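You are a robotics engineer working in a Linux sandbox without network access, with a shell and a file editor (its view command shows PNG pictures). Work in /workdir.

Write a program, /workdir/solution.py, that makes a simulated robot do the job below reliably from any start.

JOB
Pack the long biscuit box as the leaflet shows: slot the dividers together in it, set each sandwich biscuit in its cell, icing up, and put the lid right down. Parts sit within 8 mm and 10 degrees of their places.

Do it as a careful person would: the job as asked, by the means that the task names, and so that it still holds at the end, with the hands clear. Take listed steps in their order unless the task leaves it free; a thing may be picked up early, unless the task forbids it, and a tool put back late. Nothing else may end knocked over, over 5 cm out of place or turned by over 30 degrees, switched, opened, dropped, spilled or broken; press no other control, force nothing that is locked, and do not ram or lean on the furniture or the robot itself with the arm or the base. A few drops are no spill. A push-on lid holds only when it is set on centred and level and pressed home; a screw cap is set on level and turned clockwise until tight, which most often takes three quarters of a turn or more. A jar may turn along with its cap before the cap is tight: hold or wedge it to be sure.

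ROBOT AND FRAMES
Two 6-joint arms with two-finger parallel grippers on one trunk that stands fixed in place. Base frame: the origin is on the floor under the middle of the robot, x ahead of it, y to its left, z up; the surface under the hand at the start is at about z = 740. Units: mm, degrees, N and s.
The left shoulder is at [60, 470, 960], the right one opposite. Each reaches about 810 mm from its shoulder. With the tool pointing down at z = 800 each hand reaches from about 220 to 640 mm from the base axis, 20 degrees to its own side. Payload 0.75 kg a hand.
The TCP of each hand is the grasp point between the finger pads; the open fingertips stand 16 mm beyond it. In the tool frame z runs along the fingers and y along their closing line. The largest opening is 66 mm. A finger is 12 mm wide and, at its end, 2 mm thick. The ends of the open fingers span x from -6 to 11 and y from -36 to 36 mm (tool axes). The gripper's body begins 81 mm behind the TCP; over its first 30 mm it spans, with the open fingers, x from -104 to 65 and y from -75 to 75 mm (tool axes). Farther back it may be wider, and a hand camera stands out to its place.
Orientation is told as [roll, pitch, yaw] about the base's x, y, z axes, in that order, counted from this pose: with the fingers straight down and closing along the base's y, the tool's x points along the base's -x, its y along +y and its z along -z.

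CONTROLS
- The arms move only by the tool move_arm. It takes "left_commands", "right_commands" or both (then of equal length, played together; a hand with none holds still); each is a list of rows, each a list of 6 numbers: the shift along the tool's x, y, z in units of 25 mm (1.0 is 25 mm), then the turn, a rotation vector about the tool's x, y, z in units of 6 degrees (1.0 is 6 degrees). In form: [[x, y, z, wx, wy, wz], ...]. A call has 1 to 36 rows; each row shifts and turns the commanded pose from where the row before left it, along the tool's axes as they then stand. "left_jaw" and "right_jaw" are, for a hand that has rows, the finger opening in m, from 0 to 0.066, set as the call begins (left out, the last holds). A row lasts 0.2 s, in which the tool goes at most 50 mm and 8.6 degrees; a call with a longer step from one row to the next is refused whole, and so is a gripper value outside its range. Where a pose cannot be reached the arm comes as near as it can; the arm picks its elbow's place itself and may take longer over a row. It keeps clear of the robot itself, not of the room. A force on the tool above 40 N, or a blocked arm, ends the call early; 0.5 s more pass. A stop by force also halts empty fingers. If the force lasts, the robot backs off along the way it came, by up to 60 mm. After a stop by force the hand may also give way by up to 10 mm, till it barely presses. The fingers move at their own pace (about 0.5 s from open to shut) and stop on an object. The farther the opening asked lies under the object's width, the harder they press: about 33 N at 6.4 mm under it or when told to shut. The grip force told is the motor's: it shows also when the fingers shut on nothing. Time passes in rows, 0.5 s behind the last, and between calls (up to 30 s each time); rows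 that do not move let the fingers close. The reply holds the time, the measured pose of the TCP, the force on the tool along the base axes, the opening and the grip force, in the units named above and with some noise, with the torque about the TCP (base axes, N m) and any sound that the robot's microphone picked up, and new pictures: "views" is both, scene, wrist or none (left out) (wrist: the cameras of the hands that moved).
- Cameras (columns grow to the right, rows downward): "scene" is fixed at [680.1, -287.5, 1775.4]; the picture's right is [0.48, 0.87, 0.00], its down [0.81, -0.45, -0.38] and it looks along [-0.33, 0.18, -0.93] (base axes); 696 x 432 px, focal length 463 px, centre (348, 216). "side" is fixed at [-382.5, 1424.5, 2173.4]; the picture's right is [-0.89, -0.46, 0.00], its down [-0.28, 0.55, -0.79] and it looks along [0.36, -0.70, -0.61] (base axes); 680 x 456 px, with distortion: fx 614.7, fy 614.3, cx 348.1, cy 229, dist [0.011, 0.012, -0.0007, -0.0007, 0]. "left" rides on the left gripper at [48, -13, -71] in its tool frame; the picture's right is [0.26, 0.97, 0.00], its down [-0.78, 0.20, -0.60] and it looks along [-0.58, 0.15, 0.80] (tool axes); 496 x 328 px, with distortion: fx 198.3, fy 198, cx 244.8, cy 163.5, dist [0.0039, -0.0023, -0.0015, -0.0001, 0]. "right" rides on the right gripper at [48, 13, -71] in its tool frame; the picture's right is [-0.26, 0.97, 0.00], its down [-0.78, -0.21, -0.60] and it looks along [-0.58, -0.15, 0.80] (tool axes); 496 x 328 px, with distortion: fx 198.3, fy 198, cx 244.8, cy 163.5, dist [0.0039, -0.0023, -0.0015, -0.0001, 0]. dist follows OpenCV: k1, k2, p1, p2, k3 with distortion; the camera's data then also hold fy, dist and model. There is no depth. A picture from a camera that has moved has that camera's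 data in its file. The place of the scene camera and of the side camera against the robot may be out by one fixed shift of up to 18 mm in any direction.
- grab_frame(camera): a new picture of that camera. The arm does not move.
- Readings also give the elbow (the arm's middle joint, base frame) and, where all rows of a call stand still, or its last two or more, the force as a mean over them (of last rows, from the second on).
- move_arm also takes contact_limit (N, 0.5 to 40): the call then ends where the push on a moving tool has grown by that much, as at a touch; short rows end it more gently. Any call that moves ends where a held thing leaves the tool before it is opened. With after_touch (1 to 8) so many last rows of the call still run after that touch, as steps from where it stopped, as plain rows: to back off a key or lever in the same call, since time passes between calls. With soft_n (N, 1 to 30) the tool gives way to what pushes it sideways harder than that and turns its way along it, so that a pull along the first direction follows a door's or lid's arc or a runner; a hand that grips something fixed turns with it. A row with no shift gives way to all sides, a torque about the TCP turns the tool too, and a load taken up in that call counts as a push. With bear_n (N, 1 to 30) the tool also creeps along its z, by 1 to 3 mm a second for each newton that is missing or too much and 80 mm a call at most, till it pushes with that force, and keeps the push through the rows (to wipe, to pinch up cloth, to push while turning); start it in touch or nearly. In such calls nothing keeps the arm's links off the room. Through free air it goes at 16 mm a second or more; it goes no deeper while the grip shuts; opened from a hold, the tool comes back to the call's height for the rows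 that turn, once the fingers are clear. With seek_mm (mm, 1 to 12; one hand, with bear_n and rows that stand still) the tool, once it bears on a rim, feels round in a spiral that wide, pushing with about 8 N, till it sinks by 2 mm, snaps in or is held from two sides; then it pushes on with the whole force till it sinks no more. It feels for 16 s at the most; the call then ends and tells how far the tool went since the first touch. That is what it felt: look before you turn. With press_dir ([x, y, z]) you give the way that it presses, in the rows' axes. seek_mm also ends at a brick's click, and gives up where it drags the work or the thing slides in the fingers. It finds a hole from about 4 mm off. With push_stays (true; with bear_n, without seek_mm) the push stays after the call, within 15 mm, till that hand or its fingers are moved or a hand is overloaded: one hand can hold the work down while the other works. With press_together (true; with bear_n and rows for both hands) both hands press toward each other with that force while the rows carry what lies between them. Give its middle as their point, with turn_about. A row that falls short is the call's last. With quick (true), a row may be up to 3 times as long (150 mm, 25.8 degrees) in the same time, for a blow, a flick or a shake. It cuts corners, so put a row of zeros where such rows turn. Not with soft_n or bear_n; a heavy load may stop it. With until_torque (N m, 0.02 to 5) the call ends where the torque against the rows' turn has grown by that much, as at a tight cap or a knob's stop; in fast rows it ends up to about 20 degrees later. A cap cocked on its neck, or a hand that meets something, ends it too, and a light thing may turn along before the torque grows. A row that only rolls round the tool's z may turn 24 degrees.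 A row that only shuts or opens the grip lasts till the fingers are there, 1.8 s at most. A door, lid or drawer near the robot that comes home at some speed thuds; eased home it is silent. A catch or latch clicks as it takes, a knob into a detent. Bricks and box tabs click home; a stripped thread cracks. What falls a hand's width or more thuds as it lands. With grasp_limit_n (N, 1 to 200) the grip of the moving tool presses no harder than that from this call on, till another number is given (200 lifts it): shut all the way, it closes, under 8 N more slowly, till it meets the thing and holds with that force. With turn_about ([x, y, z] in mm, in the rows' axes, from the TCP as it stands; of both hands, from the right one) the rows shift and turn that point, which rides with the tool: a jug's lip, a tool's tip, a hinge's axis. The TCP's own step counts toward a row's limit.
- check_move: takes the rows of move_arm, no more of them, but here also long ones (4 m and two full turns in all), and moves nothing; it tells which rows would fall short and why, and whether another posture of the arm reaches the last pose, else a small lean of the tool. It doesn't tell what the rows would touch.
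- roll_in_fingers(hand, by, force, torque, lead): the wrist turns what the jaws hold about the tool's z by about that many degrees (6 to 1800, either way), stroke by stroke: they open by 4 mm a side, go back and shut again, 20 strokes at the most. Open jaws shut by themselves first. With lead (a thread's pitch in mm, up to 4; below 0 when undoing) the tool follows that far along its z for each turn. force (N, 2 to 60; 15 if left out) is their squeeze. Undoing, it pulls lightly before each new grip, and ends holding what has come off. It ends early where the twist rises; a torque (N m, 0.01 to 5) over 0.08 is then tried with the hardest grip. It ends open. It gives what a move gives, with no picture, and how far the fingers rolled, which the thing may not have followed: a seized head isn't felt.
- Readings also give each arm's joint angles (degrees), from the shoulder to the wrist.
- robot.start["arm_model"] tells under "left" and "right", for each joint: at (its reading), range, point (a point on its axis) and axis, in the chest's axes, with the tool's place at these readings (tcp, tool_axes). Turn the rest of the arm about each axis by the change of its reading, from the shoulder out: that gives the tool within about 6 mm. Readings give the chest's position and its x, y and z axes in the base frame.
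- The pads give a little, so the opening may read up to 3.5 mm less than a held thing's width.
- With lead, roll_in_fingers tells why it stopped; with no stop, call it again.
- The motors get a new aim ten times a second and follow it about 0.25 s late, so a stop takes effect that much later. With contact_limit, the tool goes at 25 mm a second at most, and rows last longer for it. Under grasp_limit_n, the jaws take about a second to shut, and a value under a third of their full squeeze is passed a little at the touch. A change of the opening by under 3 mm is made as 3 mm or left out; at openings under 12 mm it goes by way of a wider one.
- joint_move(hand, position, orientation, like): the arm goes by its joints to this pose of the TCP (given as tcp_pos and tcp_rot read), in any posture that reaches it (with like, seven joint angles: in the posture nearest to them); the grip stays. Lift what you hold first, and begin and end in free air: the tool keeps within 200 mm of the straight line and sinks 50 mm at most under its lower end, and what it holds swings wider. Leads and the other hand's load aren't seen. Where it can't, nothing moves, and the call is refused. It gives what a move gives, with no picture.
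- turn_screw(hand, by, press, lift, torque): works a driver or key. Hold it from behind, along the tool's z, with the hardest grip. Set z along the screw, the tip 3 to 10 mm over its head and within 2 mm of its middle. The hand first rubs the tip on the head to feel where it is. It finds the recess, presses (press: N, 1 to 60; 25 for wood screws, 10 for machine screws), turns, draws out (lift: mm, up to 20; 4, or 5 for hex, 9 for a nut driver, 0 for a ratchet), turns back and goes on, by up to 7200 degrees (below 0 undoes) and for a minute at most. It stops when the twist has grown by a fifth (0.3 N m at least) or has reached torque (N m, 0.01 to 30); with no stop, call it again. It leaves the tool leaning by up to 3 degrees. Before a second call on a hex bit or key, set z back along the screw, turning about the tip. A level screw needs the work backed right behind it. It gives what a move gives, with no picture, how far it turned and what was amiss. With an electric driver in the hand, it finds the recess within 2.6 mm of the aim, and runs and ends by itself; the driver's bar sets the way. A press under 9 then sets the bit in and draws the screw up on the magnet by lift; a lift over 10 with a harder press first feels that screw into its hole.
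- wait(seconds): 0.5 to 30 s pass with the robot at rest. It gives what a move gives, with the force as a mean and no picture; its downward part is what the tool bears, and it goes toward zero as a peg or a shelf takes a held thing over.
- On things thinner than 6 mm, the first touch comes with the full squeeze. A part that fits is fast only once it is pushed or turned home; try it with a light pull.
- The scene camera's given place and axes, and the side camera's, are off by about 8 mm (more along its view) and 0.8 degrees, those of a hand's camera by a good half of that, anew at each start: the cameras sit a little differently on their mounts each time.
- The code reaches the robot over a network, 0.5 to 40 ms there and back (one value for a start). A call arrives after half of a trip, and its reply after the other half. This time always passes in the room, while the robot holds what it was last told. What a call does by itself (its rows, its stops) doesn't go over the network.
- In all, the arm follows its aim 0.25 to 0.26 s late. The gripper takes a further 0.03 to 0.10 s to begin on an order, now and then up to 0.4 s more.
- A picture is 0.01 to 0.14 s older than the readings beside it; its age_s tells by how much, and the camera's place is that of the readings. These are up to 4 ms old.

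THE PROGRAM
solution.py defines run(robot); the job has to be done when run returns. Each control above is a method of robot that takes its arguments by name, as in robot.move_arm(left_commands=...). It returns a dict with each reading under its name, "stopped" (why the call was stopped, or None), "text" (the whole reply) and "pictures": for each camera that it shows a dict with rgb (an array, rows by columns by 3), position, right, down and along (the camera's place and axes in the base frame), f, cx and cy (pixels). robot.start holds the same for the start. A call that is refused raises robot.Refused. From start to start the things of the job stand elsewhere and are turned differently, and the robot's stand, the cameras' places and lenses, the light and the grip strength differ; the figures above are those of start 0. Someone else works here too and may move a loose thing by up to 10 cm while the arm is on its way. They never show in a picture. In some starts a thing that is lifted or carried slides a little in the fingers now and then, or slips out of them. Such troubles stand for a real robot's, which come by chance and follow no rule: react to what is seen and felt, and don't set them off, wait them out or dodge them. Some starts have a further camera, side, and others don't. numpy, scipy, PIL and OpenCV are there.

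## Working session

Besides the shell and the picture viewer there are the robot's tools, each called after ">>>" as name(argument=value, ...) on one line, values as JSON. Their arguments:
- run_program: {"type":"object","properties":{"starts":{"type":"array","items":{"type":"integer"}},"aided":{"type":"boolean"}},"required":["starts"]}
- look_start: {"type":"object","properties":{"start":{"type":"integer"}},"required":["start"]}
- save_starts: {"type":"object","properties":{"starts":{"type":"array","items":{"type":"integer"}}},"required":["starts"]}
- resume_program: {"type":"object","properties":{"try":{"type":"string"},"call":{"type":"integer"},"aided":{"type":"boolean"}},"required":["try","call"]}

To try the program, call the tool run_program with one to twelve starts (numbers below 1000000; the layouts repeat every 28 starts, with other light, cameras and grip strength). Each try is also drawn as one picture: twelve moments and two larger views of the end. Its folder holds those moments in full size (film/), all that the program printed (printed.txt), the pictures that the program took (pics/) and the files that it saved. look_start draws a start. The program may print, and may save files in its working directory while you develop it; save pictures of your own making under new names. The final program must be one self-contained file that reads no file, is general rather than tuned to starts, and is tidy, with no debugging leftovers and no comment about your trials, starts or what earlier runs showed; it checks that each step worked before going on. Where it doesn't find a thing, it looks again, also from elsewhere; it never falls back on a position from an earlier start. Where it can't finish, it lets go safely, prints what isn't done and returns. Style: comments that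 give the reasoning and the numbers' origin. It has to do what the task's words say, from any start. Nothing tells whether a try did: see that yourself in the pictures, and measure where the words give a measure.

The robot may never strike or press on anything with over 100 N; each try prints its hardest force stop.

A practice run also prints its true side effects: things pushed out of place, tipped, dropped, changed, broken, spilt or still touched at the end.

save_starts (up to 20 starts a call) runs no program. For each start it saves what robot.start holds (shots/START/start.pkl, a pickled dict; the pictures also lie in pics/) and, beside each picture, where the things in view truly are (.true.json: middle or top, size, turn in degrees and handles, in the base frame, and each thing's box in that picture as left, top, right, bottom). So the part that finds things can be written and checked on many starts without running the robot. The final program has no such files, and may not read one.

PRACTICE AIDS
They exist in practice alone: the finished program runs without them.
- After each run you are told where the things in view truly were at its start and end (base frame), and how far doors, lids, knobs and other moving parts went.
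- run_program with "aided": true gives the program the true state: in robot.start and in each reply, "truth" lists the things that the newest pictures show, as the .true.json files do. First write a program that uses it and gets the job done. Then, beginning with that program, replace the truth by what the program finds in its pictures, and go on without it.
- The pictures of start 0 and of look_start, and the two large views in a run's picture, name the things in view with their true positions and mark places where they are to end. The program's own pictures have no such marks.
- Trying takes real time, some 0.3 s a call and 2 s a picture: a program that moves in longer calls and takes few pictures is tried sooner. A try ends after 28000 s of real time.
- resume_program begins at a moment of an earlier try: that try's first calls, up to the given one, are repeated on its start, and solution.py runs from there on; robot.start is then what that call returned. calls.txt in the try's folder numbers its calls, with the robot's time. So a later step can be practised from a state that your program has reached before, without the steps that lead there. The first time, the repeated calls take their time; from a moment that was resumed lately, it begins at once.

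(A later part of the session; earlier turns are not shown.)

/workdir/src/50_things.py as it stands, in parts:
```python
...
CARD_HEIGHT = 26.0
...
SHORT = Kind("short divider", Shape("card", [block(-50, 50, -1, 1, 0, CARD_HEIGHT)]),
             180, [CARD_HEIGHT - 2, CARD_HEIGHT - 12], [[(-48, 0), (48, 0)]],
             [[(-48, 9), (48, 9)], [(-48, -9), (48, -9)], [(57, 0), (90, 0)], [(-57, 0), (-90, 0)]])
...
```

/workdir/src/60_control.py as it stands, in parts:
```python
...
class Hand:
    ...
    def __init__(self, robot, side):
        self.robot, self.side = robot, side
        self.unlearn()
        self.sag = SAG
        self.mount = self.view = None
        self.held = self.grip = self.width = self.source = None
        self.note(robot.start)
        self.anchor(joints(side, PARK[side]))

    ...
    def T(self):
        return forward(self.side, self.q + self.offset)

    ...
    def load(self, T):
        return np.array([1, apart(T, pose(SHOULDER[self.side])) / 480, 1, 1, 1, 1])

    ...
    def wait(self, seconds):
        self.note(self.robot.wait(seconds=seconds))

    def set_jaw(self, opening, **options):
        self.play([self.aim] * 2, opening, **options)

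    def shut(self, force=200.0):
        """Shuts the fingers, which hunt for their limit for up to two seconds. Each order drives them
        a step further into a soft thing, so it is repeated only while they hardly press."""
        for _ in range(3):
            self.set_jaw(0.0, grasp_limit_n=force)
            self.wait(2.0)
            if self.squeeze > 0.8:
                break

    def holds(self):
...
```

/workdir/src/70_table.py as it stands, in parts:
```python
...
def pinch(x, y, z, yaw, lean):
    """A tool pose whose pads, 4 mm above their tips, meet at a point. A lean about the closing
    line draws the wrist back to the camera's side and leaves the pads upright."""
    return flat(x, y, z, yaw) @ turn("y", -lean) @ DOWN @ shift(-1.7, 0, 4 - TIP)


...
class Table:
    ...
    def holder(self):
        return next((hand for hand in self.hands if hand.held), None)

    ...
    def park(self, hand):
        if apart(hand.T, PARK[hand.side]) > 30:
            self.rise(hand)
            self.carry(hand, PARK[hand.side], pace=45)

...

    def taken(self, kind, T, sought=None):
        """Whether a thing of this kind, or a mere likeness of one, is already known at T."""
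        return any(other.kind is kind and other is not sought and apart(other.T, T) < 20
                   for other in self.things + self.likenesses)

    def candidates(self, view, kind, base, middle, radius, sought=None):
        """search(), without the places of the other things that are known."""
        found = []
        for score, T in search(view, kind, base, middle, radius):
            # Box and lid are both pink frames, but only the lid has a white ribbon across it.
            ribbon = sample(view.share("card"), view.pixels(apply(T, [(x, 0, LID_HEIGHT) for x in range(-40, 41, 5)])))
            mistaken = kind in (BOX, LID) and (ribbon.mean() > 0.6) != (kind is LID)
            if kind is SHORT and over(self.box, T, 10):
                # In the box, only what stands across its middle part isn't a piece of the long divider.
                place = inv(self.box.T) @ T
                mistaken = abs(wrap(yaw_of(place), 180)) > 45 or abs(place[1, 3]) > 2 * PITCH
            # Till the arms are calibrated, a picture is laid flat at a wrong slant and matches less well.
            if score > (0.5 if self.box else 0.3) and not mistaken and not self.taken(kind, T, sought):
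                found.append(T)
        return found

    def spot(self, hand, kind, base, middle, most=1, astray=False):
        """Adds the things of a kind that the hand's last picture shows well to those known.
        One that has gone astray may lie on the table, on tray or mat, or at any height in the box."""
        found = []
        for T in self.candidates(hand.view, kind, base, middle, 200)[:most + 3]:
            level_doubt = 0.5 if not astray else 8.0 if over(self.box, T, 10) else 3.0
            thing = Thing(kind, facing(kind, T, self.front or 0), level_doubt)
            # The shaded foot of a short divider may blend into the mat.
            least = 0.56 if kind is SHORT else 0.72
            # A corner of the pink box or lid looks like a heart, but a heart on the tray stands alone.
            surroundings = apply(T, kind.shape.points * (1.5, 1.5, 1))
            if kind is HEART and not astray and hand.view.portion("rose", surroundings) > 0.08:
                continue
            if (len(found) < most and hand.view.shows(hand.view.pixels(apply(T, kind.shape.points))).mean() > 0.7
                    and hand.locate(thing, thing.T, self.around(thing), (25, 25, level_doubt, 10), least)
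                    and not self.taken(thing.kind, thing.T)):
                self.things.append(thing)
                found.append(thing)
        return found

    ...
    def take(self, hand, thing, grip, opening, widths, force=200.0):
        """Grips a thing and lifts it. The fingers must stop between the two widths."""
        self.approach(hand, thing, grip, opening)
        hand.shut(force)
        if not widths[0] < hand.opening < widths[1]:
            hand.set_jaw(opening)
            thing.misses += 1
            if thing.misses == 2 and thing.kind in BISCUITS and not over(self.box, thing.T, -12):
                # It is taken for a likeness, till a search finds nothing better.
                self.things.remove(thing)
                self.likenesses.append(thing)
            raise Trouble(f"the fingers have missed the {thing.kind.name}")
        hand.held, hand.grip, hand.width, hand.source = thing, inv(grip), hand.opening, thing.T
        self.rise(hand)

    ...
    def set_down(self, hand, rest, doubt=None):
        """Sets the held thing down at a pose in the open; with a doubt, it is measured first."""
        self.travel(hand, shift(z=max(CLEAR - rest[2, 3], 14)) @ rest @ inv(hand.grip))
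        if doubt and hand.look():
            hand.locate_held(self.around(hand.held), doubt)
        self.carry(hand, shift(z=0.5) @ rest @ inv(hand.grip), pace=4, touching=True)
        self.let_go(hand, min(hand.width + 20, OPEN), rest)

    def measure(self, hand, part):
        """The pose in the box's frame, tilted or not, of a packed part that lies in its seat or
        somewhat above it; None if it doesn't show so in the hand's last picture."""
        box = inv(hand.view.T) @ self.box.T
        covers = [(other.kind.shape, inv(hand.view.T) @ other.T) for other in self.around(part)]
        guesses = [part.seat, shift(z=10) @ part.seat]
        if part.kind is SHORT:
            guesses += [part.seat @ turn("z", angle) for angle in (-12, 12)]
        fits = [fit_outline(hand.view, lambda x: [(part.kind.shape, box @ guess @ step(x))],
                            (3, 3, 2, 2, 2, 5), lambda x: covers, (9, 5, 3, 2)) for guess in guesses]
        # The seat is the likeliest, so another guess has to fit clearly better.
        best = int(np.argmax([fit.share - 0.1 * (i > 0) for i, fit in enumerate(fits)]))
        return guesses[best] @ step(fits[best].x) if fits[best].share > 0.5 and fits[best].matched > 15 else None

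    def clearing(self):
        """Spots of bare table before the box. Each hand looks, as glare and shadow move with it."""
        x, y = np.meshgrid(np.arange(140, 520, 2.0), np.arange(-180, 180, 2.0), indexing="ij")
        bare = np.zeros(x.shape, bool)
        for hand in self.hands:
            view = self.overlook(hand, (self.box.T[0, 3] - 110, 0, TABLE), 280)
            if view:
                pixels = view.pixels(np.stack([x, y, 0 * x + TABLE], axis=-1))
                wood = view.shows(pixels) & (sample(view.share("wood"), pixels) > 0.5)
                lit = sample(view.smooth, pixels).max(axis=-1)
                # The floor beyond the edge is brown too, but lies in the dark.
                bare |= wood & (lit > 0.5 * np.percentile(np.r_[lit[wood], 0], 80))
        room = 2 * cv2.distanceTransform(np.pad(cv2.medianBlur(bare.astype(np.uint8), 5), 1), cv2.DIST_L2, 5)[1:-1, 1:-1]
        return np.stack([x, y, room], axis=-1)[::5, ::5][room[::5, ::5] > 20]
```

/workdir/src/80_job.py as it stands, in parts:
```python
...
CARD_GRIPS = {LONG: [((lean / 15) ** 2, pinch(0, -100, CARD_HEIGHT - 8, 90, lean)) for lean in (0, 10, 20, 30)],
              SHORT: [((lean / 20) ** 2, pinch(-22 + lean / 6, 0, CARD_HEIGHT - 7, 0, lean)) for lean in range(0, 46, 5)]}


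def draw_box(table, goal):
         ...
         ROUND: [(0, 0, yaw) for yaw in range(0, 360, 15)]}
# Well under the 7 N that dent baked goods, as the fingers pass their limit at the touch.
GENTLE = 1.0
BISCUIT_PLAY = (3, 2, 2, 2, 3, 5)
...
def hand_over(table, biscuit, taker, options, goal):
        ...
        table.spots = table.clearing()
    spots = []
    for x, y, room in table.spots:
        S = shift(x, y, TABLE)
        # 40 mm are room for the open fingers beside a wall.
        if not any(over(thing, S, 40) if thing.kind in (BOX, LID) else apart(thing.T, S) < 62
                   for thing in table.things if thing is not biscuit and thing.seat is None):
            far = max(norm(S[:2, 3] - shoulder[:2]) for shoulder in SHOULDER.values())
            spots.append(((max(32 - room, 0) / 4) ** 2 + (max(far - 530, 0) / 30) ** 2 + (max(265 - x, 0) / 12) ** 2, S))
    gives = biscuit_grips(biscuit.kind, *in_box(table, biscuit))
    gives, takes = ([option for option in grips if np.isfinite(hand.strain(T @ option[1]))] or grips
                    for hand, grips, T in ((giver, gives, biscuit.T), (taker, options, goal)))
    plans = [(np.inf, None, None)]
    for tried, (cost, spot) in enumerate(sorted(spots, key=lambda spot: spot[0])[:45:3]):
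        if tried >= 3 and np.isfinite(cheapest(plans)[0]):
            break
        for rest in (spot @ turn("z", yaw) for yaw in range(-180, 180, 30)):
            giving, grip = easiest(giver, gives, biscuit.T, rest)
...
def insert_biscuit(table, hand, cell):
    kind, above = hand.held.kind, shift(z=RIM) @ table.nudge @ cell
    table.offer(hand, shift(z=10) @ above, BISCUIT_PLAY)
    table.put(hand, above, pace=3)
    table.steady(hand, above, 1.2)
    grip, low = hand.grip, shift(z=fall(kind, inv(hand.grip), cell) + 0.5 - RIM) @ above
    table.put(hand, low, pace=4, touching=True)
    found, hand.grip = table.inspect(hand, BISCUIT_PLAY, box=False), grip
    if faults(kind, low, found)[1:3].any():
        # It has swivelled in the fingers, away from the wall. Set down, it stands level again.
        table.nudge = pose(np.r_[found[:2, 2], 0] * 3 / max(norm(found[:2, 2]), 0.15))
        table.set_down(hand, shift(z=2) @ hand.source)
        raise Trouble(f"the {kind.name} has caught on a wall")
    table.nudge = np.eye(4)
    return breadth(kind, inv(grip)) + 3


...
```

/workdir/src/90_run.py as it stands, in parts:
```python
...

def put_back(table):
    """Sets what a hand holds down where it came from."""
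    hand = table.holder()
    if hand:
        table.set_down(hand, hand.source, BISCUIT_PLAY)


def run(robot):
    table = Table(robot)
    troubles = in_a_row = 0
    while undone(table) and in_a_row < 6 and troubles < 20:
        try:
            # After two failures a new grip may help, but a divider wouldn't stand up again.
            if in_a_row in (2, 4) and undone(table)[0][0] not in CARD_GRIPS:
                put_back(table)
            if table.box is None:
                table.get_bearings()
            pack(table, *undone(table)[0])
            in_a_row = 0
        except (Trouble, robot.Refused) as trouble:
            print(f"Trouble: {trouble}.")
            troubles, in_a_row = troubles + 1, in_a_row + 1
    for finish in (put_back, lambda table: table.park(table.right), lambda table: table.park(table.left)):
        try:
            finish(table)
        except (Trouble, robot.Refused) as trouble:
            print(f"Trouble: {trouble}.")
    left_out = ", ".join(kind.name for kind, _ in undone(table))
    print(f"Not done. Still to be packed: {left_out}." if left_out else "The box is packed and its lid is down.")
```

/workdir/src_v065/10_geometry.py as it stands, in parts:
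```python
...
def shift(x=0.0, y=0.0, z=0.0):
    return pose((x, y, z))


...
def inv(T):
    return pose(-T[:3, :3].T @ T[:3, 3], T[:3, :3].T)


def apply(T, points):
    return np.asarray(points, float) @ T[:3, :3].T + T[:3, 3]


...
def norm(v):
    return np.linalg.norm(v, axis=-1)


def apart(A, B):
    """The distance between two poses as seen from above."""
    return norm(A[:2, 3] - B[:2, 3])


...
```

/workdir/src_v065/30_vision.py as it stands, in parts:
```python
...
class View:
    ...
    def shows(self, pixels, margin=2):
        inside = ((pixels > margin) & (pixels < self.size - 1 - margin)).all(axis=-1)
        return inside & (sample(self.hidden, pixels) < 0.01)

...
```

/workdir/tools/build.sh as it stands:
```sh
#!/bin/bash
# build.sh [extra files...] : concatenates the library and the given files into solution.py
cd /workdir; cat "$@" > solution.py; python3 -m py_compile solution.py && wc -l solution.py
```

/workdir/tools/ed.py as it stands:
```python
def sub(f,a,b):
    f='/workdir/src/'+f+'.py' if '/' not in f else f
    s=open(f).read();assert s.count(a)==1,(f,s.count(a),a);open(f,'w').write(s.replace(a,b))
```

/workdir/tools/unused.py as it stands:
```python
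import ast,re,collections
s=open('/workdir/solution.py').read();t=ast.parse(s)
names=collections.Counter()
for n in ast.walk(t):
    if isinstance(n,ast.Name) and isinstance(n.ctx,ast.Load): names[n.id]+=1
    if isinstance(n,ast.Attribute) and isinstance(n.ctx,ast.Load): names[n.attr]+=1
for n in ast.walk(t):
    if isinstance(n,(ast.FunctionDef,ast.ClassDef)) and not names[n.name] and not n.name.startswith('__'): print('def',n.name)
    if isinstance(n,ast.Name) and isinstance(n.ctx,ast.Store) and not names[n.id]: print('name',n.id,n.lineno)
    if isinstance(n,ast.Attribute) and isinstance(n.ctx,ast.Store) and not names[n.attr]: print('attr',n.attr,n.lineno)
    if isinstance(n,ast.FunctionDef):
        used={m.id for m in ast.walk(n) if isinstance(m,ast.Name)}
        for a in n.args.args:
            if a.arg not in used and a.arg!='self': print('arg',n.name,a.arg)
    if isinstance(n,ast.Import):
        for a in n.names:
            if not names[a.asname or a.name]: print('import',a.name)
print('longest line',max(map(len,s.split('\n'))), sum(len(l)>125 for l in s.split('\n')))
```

>>> run_program(starts=[92,118,123,211])

```text
start 92: the program ran to its end; ended at 1153 s after 742 calls; force stops 0; side effects: gb round7 broken; gb heart9 broken; picture: runs/067_start92/film.png
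truly, at the start (base frame, mm): long biscuit box middle [372.0, -60.0, 757.0], turned -85.0 degrees; long divider middle [315.0, -402.0, 759.0], turned 93.0 degrees; short divider middle [495.0, -292.0, 759.0], turned 7.0 degrees; short divider middle [501.0, -342.0, 759.0], turned 7.0 degrees; short divider middle [507.0, -392.0, 759.0], turned 7.0 degrees; short divider middle [512.0, -441.0, 759.0], turned 7.0 degrees; heart sandwich biscuit middle [410.0, 176.0, 754.0], turned -76.0 degrees; flower sandwich biscuit middle [313.0, 287.0, 754.0], turned -76.0 degrees; round sandwich biscuit middle [522.0, 273.0, 754.0], turned -76.0 degrees; heart sandwich biscuit middle [377.0, 304.0, 754.0], turned -76.0 degrees; flower sandwich biscuit middle [474.0, 192.0, 754.0], turned -76.0 degrees; flower sandwich biscuit middle [330.0, 223.0, 754.0], turned -76.0 degrees; heart sandwich biscuit middle [441.0, 320.0, 754.0], turned -76.0 degrees; round sandwich biscuit middle [538.0, 209.0, 754.0], turned -76.0 degrees; flower sandwich biscuit middle [394.0, 240.0, 754.0], turned -76.0 degrees; heart sandwich biscuit middle [346.0, 159.0, 754.0], turned -76.0 degrees
truly, at the end (base frame, mm): long biscuit box middle [372.0, -60.0, 757.0], turned -85.0 degrees; long divider middle [315.0, -402.0, 759.0], turned 93.0 degrees; short divider middle [495.0, -292.0, 759.0], turned 7.0 degrees; short divider middle [501.0, -342.0, 759.0], turned 7.0 degrees; short divider middle [507.0, -392.0, 759.0], turned 7.0 degrees; short divider middle [512.0, -441.0, 759.0], turned 7.0 degrees; heart sandwich biscuit middle [410.0, 177.0, 754.0], turned -74.0 degrees; flower sandwich biscuit middle [312.0, 288.0, 754.0], turned -76.0 degrees; round sandwich biscuit middle [518.0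, 274.0, 754.0], turned -73.0 degrees; heart sandwich biscuit middle [371.0, 305.0, 754.0], turned -75.0 degrees; flower sandwich biscuit middle [472.0, 196.0, 754.0], turned -75.0 degrees; flower sandwich biscuit middle [327.0, 224.0, 754.0], turned -75.0 degrees; heart sandwich biscuit middle [440.0, 319.0, 754.0], turned -74.0 degrees; round sandwich biscuit middle [537.0, 208.0, 754.0], turned -74.0 degrees; flower sandwich biscuit middle [391.0, 241.0, 754.0], turned -75.0 degrees; heart sandwich biscuit middle [346.0, 159.0, 754.0], turned -75.0 degrees
0A 1A 2A 3B 4B 5A 6A 7B 8B 9B

start 118: the program ran to its end; ended at 1011 s after 652 calls; force stops 0; side effects: gb heart9 broken; picture: runs/067_start118/film.png
truly, at the start (base frame, mm): long biscuit box middle [365.0, -124.0, 757.0], turned -101.0 degrees; long divider middle [337.0, -433.0, 759.0], turned -91.0 degrees; short divider middle [468.0, -360.0, 759.0], turned -1.0 degrees; short divider middle [467.0, -410.0, 759.0], turned -1.0 degrees; short divider middle [467.0, -460.0, 759.0], turned -1.0 degrees; short divider middle [466.0, -510.0, 759.0], turned -1.0 degrees; heart sandwich biscuit middle [357.0, 142.0, 754.0], turned -104.0 degrees; flower sandwich biscuit middle [325.0, 286.0, 754.0], turned -104.0 degrees; round sandwich biscuit middle [501.0, 175.0, 754.0], turned -104.0 degrees; heart sandwich biscuit middle [389.0, 271.0, 754.0], turned -104.0 degrees; flower sandwich biscuit middle [421.0, 127.0, 754.0], turned -104.0 degrees; flower sandwich biscuit middle [309.0, 222.0, 754.0], turned -104.0 degrees; heart sandwich biscuit middle [453.0, 255.0, 754.0], turned -104.0 degrees; round sandwich biscuit middle [485.0, 111.0, 754.0], turned -104.0 degrees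; flower sandwich biscuit middle [373.0, 206.0, 754.0], turned -104.0 degrees; heart sandwich biscuit middle [293.0, 158.0, 754.0], turned -104.0 degrees
truly, at the end (base frame, mm): long biscuit box middle [365.0, -124.0, 757.0], turned -101.0 degrees; long divider middle [337.0, -433.0, 759.0], turned -91.0 degrees; short divider middle [468.0, -360.0, 759.0], turned -1.0 degrees; short divider middle [467.0, -410.0, 759.0], turned -1.0 degrees; short divider middle [467.0, -460.0, 759.0], turned -1.0 degrees; short divider middle [466.0, -510.0, 759.0], turned -1.0 degrees; heart sandwich biscuit middle [355.0, 142.0, 754.0], turned -103.0 degrees; flower sandwich biscuit middle [324.0, 285.0, 754.0], turned -103.0 degrees; round sandwich biscuit middle [503.0, 175.0, 754.0], turned -105.0 degrees; heart sandwich biscuit middle [384.0, 272.0, 754.0], turned -102.0 degrees; flower sandwich biscuit middle [418.0, 126.0, 754.0], turned -104.0 degrees; flower sandwich biscuit middle [307.0, 223.0, 754.0], turned -104.0 degrees; heart sandwich biscuit middle [454.0, 196.0, 754.0], turned -108.0 degrees; round sandwich biscuit middle [488.0, 108.0, 754.0], turned -103.0 degrees; flower sandwich biscuit middle [370.0, 208.0, 754.0], turned -103.0 degrees; heart sandwich biscuit middle [292.0, 160.0, 754.0], turned -102.0 degrees
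0A 1A 2A 3B 4B 5A 7B 8B 9B

start 123: the program ran to its end; ended at 1292 s after 853 calls; force stops 0; side effects: none; picture: runs/067_start123/film.png
truly, at the start (base frame, mm): long biscuit box middle [492.0, -148.0, 757.0], turned -87.0 degrees; long divider middle [432.0, -457.0, 759.0], turned -102.0 degrees; short divider middle [575.0, -410.0, 759.0], turned -12.0 degrees; short divider middle [565.0, -459.0, 759.0], turned -12.0 degrees; short divider middle [554.0, -508.0, 759.0], turned -12.0 degrees; short divider middle [544.0, -557.0, 759.0], turned -12.0 degrees; heart sandwich biscuit middle [488.0, 84.0, 754.0], turned -101.0 degrees; flower sandwich biscuit middle [449.0, 226.0, 754.0], turned -101.0 degrees; round sandwich biscuit middle [630.0, 122.0, 754.0], turned -101.0 degrees; heart sandwich biscuit middle [514.0, 213.0, 754.0], turned -101.0 degrees; flower sandwich biscuit middle [552.0, 70.0, 754.0], turned -101.0 degrees; flower sandwich biscuit middle [436.0, 161.0, 754.0], turned -101.0 degrees; heart sandwich biscuit middle [578.0, 200.0, 754.0], turned -101.0 degrees; round sandwich biscuit middle [617.0, 57.0, 754.0], turned -101.0 degrees; flower sandwich biscuit middle [501.0, 148.0, 754.0], turned -101.0 degrees; heart sandwich biscuit middle [423.0, 97.0, 754.0], turned -101.0 degrees
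truly, at the end (base frame, mm): long biscuit box middle [492.0, -148.0, 757.0], turned -87.0 degrees; long divider middle [432.0, -457.0, 759.0], turned -102.0 degrees; short divider middle [575.0, -410.0, 759.0], turned -12.0 degrees; short divider middle [565.0, -459.0, 759.0], turned -12.0 degrees; short divider middle [554.0, -508.0, 759.0], turned -12.0 degrees; short divider middle [544.0, -557.0, 759.0], turned -12.0 degrees; heart sandwich biscuit middle [487.0, 82.0, 754.0], turned -100.0 degrees; flower sandwich biscuit middle [449.0, 227.0, 754.0], turned -101.0 degrees; round sandwich biscuit middle [633.0, 120.0, 754.0], turned -102.0 degrees; heart sandwich biscuit middle [471.0, 188.0, 754.0], turned -96.0 degrees; flower sandwich biscuit middle [553.0, 67.0, 754.0], turned -101.0 degrees; flower sandwich biscuit middle [435.0, 160.0, 754.0], turned -101.0 degrees; heart sandwich biscuit middle [576.0, 197.0, 754.0], turned -100.0 degrees; round sandwich biscuit middle [617.0, 56.0, 754.0], turned -103.0 degrees; flower sandwich biscuit middle [504.0, 145.0, 754.0], turned -101.0 degrees; heart sandwich biscuit middle [423.0, 96.0, 754.0], turned -99.0 degrees
0B 1B 2B 3A 4A 5B 6B 7A 8A 9A

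start 211: the program ran to its end; ended at 1111 s after 733 calls; force stops 0; side effects: none; picture: runs/067_start211/film.png
truly, at the start (base frame, mm): long biscuit box middle [359.0, -172.0, 757.0], turned -83.0 degrees; long divider middle [346.0, -476.0, 759.0], turned -87.0 degrees; short divider middle [472.0, -394.0, 759.0], turned 3.0 degrees; short divider middle [475.0, -444.0, 759.0], turned 3.0 degrees; short divider middle [478.0, -494.0, 759.0], turned 3.0 degrees; short divider middle [480.0, -544.0, 759.0], turned 3.0 degrees; heart sandwich biscuit middle [366.0, 69.0, 754.0], turned -95.0 degrees; flower sandwich biscuit middle [311.0, 206.0, 754.0], turned -95.0 degrees; round sandwich biscuit middle [503.0, 124.0, 754.0], turned -95.0 degrees; heart sandwich biscuit middle [377.0, 201.0, 754.0], turned -95.0 degrees; flower sandwich biscuit middle [431.0, 63.0, 754.0], turned -95.0 degrees; flower sandwich biscuit middle [305.0, 140.0, 754.0], turned -95.0 degrees; heart sandwich biscuit middle [442.0, 195.0, 754.0], turned -95.0 degrees; round sandwich biscuit middle [497.0, 58.0, 754.0], turned -95.0 degrees; flower sandwich biscuit middle [371.0, 135.0, 754.0], turned -95.0 degrees; heart sandwich biscuit middle [300.0, 75.0, 754.0], turned -95.0 degrees
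truly, at the end (base frame, mm): long biscuit box middle [359.0, -172.0, 757.0], turned -83.0 degrees; long divider middle [346.0, -476.0, 759.0], turned -87.0 degrees; short divider middle [472.0, -394.0, 759.0], turned 3.0 degrees; short divider middle [475.0, -444.0, 759.0], turned 3.0 degrees; short divider middle [478.0, -494.0, 759.0], turned 3.0 degrees; short divider middle [480.0, -544.0, 759.0], turned 3.0 degrees; heart sandwich biscuit middle [364.0, 72.0, 754.0], turned -94.0 degrees; flower sandwich biscuit middle [307.0, 208.0, 754.0], turned -95.0 degrees; round sandwich biscuit middle [507.0, 121.0, 754.0], turned -94.0 degrees; heart sandwich biscuit middle [375.0, 200.0, 754.0], turned -92.0 degrees; flower sandwich biscuit middle [434.0, 63.0, 754.0], turned -96.0 degrees; flower sandwich biscuit middle [307.0, 139.0, 754.0], turned -95.0 degrees; heart sandwich biscuit middle [443.0, 125.0, 754.0], turned -95.0 degrees; round sandwich biscuit middle [500.0, 53.0, 754.0], turned -93.0 degrees; flower sandwich biscuit middle [372.0, 136.0, 754.0], turned -94.0 degrees; heart sandwich biscuit middle [301.0, 73.0, 754.0], turned -94.0 degrees
0B 1B 2B 3A 4A 5B 7A 8A 9A
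```

```bash
cd /workdir && cat > tools/an_grip4.py <<'E'
import glob,ast,numpy as np,collections
D=collections.defaultdict(list);N=collections.defaultdict(list)
for f in sorted(glob.glob('runs/067_*/grips.txt')):
    for l in open(f):
        M,i,k,w,s=ast.literal_eval(l)
        if f.endswith('92/grips.txt'): print(M,i,k,' | '.join(' '.join(f'{w-o:.1f}/{q}' for a,o,q in tr) for tr in s[:6]))
        for tr in s: D[M,len(tr)].append((w-tr[-1][1],tr[-1][2]))
for key in sorted(D):
    a=np.array(D[key]);print(key,len(a),'comp',np.percentile(a[:,0],[5,50,95,100]).round(1),'sq',np.percentile(a[:,1],[5,25,50,75,95,100]).round(1))
E
python3 tools/an_grip4.py
```

```text
B 3 h 5.2/3.8 | 1.1/0.9 5.6/4.0 | 1.4/0.7 5.4/3.9 | 1.3/0.6 5.6/4.3 | 4.9/2.8 | 5.4/4.0
A 6 h 4.3/3.4 | 5.8/3.5 | 3.1/4.7 | 5.1/2.8 | 5.2/2.9 | 2.0/0.9 2.0/0.9 2.0/0.8 2.0/0.8
A 0 h 4.9/3.7 | 4.7/3.8 | 5.1/3.0 | 4.1/2.5 | 4.9/3.4 | 4.7/3.1
B 9 h 3.9/3.2 | 4.9/2.8 | 1.6/0.9 2.2/1.1 2.2/1.8 | 6.8/5.9 | 5.4/2.5 | 2.4/0.4 7.5/3.9
B 8 f 4.7/3.5 | 4.7/3.6 | 3.9/2.6 | 4.5/3.3 | 1.3/0.7 1.8/1.2 1.8/1.2 1.8/1.2 | 4.7/3.4
B 4 f 1.1/0.9 5.1/3.8 | 1.8/1.0 2.4/1.3 2.4/1.1 2.4/1.4 | 2.0/0.9 5.6/4.0 | 1.4/0.8 3.9/2.5 | 1.6/1.0 6.0/3.7 | 3.9/1.9
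A 1 f 4.7/3.6 | 3.9/2.9 | 5.2/3.5 | 2.8/1.1 2.8/1.4 2.8/1.3 2.8/1.8 | 1.4/0.9 1.4/0.8 1.4/0.8 1.4/0.9 | 1.3/0.8 1.3/1.1 1.3/0.9 1.3/0.4
A 5 f 4.7/3.3 | 4.7/3.4 | 4.9/2.8 | 0.7/0.1 0.7/1.0 0.7/0.6 0.7/0.5 | 4.5/3.6 | 3.9/3.4
A 2 r 0.8/0.5 0.8/1.2 0.8/0.6 0.8/1.1 | 4.4/3.4 | 4.3/2.9 | 4.4/3.5 | 5.8/2.8 | 1.6/0.8 1.6/0.7 1.6/0.8 1.6/0.8
B 7 r 4.4/3.2 | 1.4/1.1 1.4/1.0 1.4/1.3 1.4/1.2 | 1.2/1.1 6.0/3.9 | 1.8/0.5 5.8/3.6 | 1.8/5.2 | 1.6/0.4 6.9/4.3
('A', 1) 111 comp [ 3.4  4.7  6.8 34.5] sq [ 2.1  2.9  3.2  3.6  6.4 25.9]
('A', 2) 2 comp [2.9 4.5 6.2 6.4] sq [1.9 2.1 2.3 2.6 2.8 2.8]
('A', 4) 77 comp [ 0.5  1.4 34.2 34.5] sq [0.3 0.7 0.8 1.  1.5 1.8]
('B', 1) 104 comp [3.4 4.9 6.9 7.1] sq [2.  2.8 3.2 3.5 4.  7.6]
('B', 2) 66 comp [2.7 5.4 6.9 7.7] sq [1.9 3.3 3.8 4.1 4.3 4.6]
('B', 3) 3 comp [2.3 3.2 3.4 3.4] sq [1.8 1.8 1.8 2.  2.2 2.2]
('B', 4) 17 comp [1.6 2.3 3.6 3.8] sq [1.  1.1 1.3 1.4 1.7 1.8]
```

```bash
cd /workdir && for s in 123 135; do n=$(grep -n 'TROUBLE' runs/066_start$s/log.txt | head -1 | cut -d: -f1); sed -n "$((n-12)),$((n+14))p" runs/066_start$s/log.txt | cut -c1-130 | sed 's/ sag .*//; s/ off \[.*//'; echo ======; done; cat tools/ed.py
```

```text
      mv l by [ 16.8  -35.64  -2.13] err [ 0.33 -0.38 -0.58] str 553
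look 35 left t=307.2 open 65.9 sq 0.0 [463.9 124.8 902.1] yaw 39.96 tilt 0.06 -4.58
   fit 88 locate flower m65 s0.90 pic 35 
      -> flower [553.8 70.5 744.0] yaw -11.16 tilt 0.00 0.00
   fit 89 locate round biscuit m61 s0.95 pic 35 
      -> round biscuit [620.1 57.0 744.0] yaw -15.13 tilt 0.00 0.00
      mv l by [-165.9   295.88   36.53] err [ 0.16 -1.49  0.68] str 316
      mv r by [ 103.45  535.31 -152.28] err [-1.63 -2.6  -1.53] str 578
look 36 right t=315.3 open 65.9 sq 0.0 [421.2 92.9 788.5] yaw 35.24 tilt 0.16 -27.79
   fit 90 locate heart m0 s0.00 pic 36 
   fit 91 locate heart m68 s0.94 pic 36 
      -> heart [449.9 121.0 744.0] yaw -10.00 tilt 0.00 0.00
TROUBLE the right arm can't reach [447. 114. 806.]
      mv r by [ -86.45 -107.61  123.98] err [-0.68  0.59  2.14] str 546
look 37 right t=318.4 open 65.9 sq 0.1 [333.8 -14.1 914.8] yaw 14.94 tilt 0.10 -4.97
      mv r by [ -13.8  -425.95   26.47] err [1.43 1.78 1.36] str 329
      mv l by [  34.53 -404.59  -29.41] err [ 1.28  0.75 -1.36] str 546
look 38 left t=325.0 open 65.9 sq 0.1 [334.5 15.6 909.1] yaw -14.74 tilt 0.21 -4.56
      mv l by [ 250.81  187.46 -120.48] err [ 0.59  0.15 -1.35] str 545
look 39 left t=330.0 open 65.9 sq 0.0 [585.2 203.7 787.0] yaw -55.83 tilt -0.13 -13.69
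   fit 92 locate heart m63 s0.88 pic 39 
      -> heart [577.5 197.6 744.0] yaw -9.57 tilt 0.00 0.00
      mv l by [ -3.14  -4.64 -12.9 ] err [ 1.41  1.64 -0.17] str 541
      mv l by [-1.41 -1.64  0.17] err [0.21 0.7  0.03] str 541
      mv l by [ -0.21  -0.7  -16.03] err [ 0.59  0.76 -0.27] str 541
shut left 30.0 3.3 (1.0,) [582.9 197.7 756.8] yaw -53.86 tilt 0.00 -14.16
      mv l by [ 0.    0.   44.69] err [ 0.41  0.17 -0.76] str 545
======
   fit 101 measure short divider m31 s0.79 pic 42 [ -0.56   0.48  -0.18  -0.06   0.41 -12.93]
   MEASURED short divider [-0.7 0.4 -0.2] yaw -1.04 tilt -0.07 0.18
      mv r by [ 23.92 119.33  -3.32] err [-1.27 -0.54 -1.34] str 587
look 43 right t=317.8 open 66.0 sq 0.0 [501.5 44.3 788.1] yaw 25.88 tilt -0.54 -27.81
   fit 102 locate flower m15 s0.21 pic 43 
   fit 103 locate flower m70 s0.97 pic 43 
      -> flower [499.0 52.5 744.0] yaw -6.01 tilt 0.00 0.00
      mv r by [0.48 9.31 2.29] err [-1.05 -0.59 -0.01] str 595
look 44 right t=319.8 open 66.0 sq 0.0 [501.3 53.2 790.3] yaw 23.86 tilt -0.15 -27.83
   fit 104 locate flower m68 s0.94 pic 44 
      -> flower [499.1 53.6 744.0] yaw -6.06 tilt 0.00 0.00
      mv r by [  0.81   0.85 -16.24] err [ 0.88 -0.09  0.67] str 596
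TROUBLE the right arm can't reach [494.  51. 774.]
      mv r by [ 0.    0.   13.95] err [0.45 0.3  3.75] str 596
      mv r by [-129.09   68.16   -3.16] err [0.35 0.52 3.26] str 578
look 45 right t=327.5 open 66.0 sq 0.0 [374.5 123.4 793.8] yaw 83.84 tilt -0.10 -28.07
   fit 105 locate flower m70 s0.97 pic 45 
      -> flower [372.0 130.7 744.1] yaw -5.73 tilt 0.00 0.00
      mv r by [-2.88 10.31 -4.  ] err [ 0.25 -1.09 -1.1 ] str 586
look 46 right t=329.4 open 66.0 sq 0.1 [372.4 133.0 788.8] yaw 84.40 tilt -0.11 -27.88
   fit 106 locate flower m62 s0.95 pic 46 
      -> flower [372.3 131.4 744.1] yaw -5.81 tilt 0.00 0.00
      mv r by [ -0.36   1.06 -15.14] err [-0.43  1.94  1.45] str 587
      mv r by [ 0.43 -1.94 -1.45] err [-2.28 -0.3  -2.09] str 587
      mv r by [2.28 0.3  2.09] err [ 0.28 -1.82 -3.92] str 587
      mv r by [-0.28  1.82  3.92] err [ 1.49 -1.06  0.72] str 587
      mv r by [-1.49  1.06 -0.72] err [ 0.45 -1.93 -3.4 ] str 587
======
def sub(f,a,b):
    f='/workdir/src/'+f+'.py' if '/' not in f else f
    s=open(f).read();assert s.count(a)==1,(f,s.count(a),a);open(f,'w').write(s.replace(a,b))
```

```bash
cd /workdir && grep -n "left the tool" runs/066_start92/calls.txt | cut -c1-200; sed -n '1,3p' runs/066_start92/calls.txt | cut -c1-200; awk '{print substr($0,1,110)}' runs/066_start92/calls.txt | sed -n '358,372p'; ls runs/066_start92/pics | tail -20; python3 - <<'E'
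import pickle,cv2,numpy as np
D=pickle.load(open('/workdir/runs/066_start92/dbg.pkl','rb'))
ims=[cv2.imdecode(D['looks'][i-1]['picture']['rgb'],1)[::-1,::-1,::-1] for i in (71,72,73,74,75,77)]
cv2.imwrite('/workdir/v_edge.png',np.vstack([np.hstack(ims[:3]),np.hstack(ims[3:])]))
E
```

```text
1 1.9 s joint_move
2 3.3 s joint_move
3 5.9 s move_arm
358 665.9 s move_arm
359 668.8 s move_arm
360 670.9 s wait
361 675.4 s move_arm
362 676.1 s move_arm
363 678.7 s move_arm
364 679.4 s move_arm
365 683.8 s move_arm
366 684.5 s move_arm
367 686.7 s move_arm
368 687.4 s move_arm
369 688.4 s joint_move
370 690.3 s move_arm
371 691.1 s move_arm
372 692.3 s move_arm
423_left.json
423_left.png
432_left.json
432_left.png
438_left.json
438_left.png
447_left.json
447_left.png
458_left.json
458_left.png
462_left.json
462_left.png
465_left.json
465_left.png
467_left.json
467_left.png
469_left.json
469_left.png
474_left.json
474_left.png
```

View /workdir/v_edge.png

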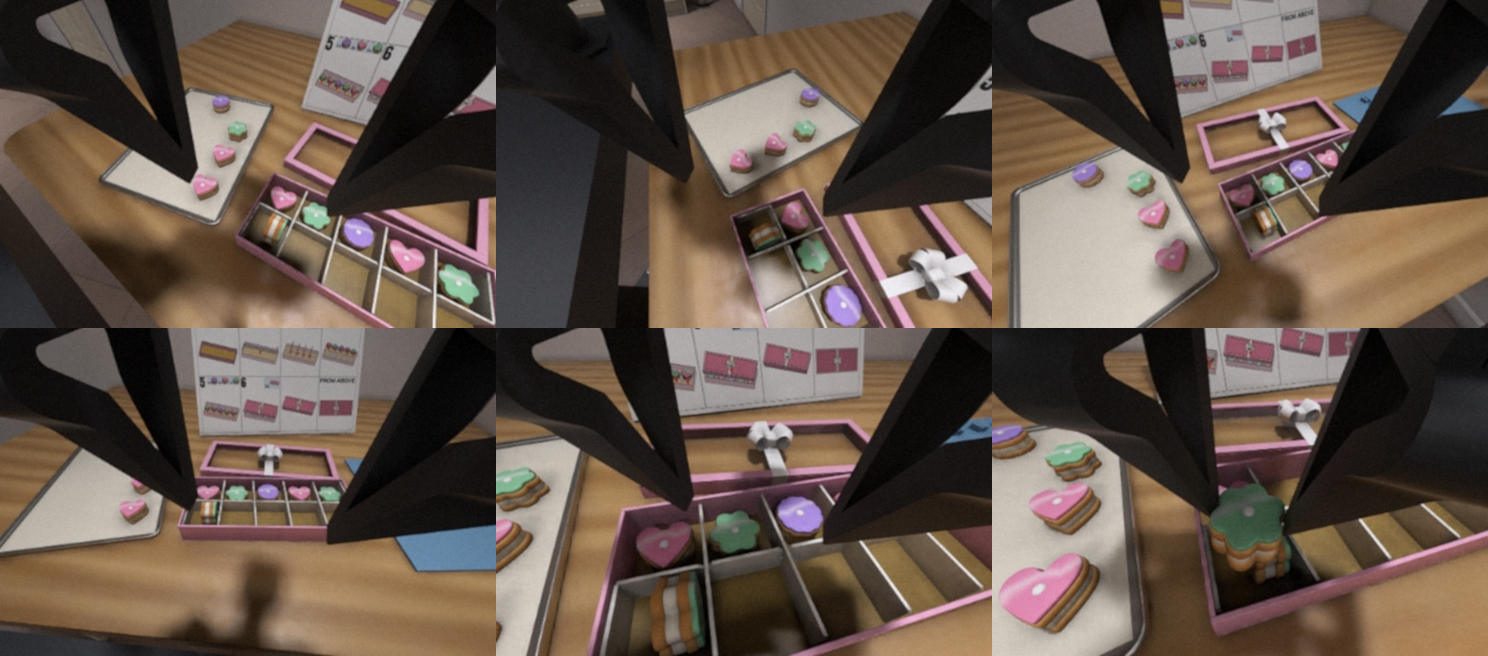

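```bash
cd /workdir && cat > /tmp/e2.py <<'E'
exec(open('/workdir/tools/ed.py').read())
sub('60_control','''        """Shuts the fingers, which hunt for their limit for up to two seconds. Each order drives them
        a step further into a soft thing, so it is repeated only while they hardly press."""
        for _ in range(3):
            self.set_jaw(0.0, grasp_limit_n=force)
            self.wait(2.0)
            if self.squeeze > 0.8:
                break
''','''        """Shuts the fingers, which hunt for their limit for up to two seconds. They go by steps, and
        may stop at the mere touch of a soft thing. A higher limit might dent it, so they shut anew."""
        wide = self.opening
        for attempt in range(5):
            if attempt:
                self.set_jaw(wide)
            self.set_jaw(0.0, grasp_limit_n=force)
            self.wait(2.0)
            if self.squeeze > 1.8:
                break
''')
sub('60_control','self.held = self.grip = self.width = self.source = None','self.held = self.grip = self.first_grip = self.width = self.source = None')
sub('70_table','''        hand.held, hand.grip, hand.width, hand.source = thing, inv(grip), hand.opening, thing.T
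''','''        hand.held, hand.width, hand.source = thing, hand.opening, thing.T
        hand.grip = hand.first_grip = inv(grip)
''')
sub('70_table','''    def taken(self, kind, T, sought=None):
        """Whether a thing of this kind, or a mere likeness of one, is already known at T."""
        return any(other.kind is kind and other is not sought and apart(other.T, T) < 20
                   for other in self.things + self.likenesses)
''','''    def taken(self, view, kind, T, sought=None):
        """Whether a thing of this kind, or a mere likeness of one, is already known where T shows.
        One picture tells little of the distance, so all along the line of sight counts."""
        def sight(place):
            return apply(place, (0, 0, kind.levels[0])) - view.T[:3, 3]

        return any(norm(np.cross(sight(other.T), sight(T))) < 20 * norm(sight(T))
                   for other in self.things + self.likenesses if other.kind is kind and other is not sought)
''')
sub('70_table','not self.taken(kind, T, sought)','not self.taken(view, kind, T, sought)')
sub('70_table','not self.taken(thing.kind, thing.T)','not self.taken(hand.view, kind, thing.T)')
sub('70_table','''    def measure(self, hand, part):
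''','''    def put_back(self):
        """Sets what a hand holds down where it came from. However the thing sits in the fingers by
        now, the arm reaches the pose in which it took it."""
        hand = self.holder()
        if hand:
            hand.grip = hand.first_grip
            self.set_down(hand, shift(z=2) @ hand.source)

    def measure(self, hand, part):
''')
sub('80_job','''        table.set_down(hand, shift(z=2) @ hand.source)
''','''        table.put_back()
''')
sub('90_run','''def put_back(table):
    """Sets what a hand holds down where it came from."""
    hand = table.holder()
    if hand:
        table.set_down(hand, hand.source, BISCUIT_PLAY)


''','')
sub('90_run','                put_back(table)\n','                table.put_back()\n')
sub('90_run','''    for finish in (put_back, lambda table: table.park(table.right), lambda table: table.park(table.left)):
        try:
            finish(table)
''','''    for finish in (table.put_back, lambda: table.park(table.right), lambda: table.park(table.left)):
        try:
            finish()
''')
sub('80_job','''# Well under the 7 N that dent baked goods, as the fingers pass their limit at the touch.
''','''# The fingers pass their limit by up to 3 N, which then stays well under the 7 N that dent baked goods.
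''')
sub('70_table','''        room = 2 * cv2.distanceTransform(np.pad(cv2.medianBlur(bare.astype(np.uint8), 5), 1), cv2.DIST_L2, 5)[1:-1, 1:-1]
''','''        bare = np.pad(cv2.medianBlur(bare.astype(np.uint8), 5), 1)
        room = 2 * cv2.distanceTransform(bare, cv2.DIST_L2, 5)[1:-1, 1:-1]
''')
sub('80_job','''              SHORT: [((lean / 20) ** 2, pinch(-22 + lean / 6, 0, CARD_HEIGHT - 7, 0, lean)) for lean in range(0, 46, 5)]}
''','''              SHORT: [((lean / 20) ** 2, pinch(-22 + lean / 6, 0, CARD_HEIGHT - 7, 0, lean))
                      for lean in range(0, 46, 5)]}
''')
sub('80_job','''            spots.append(((max(32 - room, 0) / 4) ** 2 + (max(far - 530, 0) / 30) ** 2 + (max(265 - x, 0) / 12) ** 2, S))
''','''            cost = (max(32 - room, 0) / 4) ** 2 + (max(far - 530, 0) / 30) ** 2 + (max(265 - x, 0) / 12) ** 2
            spots.append((cost, S))
''')
E
python3 /tmp/e2.py && awk 'length>120{print FILENAME": "FNR": "length}' src/*.py; tools/build.sh src/*.py; python3 tools/unused.py; tools/build.sh src/*.py tools/debug.py
```

```text
1625 solution.py
arg fetch_lid kind
def run
name _ 1255
name _ 1351
name _ 734
name _ 1094
name _ 1152
name _ 1287
name _ 1368
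name _ 1370
name _ 1469
name _ 1542
name _ 1542
name _ 1398
name _ 1492
name _ 1539
name _ 1624
name _ 378
name _ 378
name _ 1435
longest line 119 0
1711 solution.py
```

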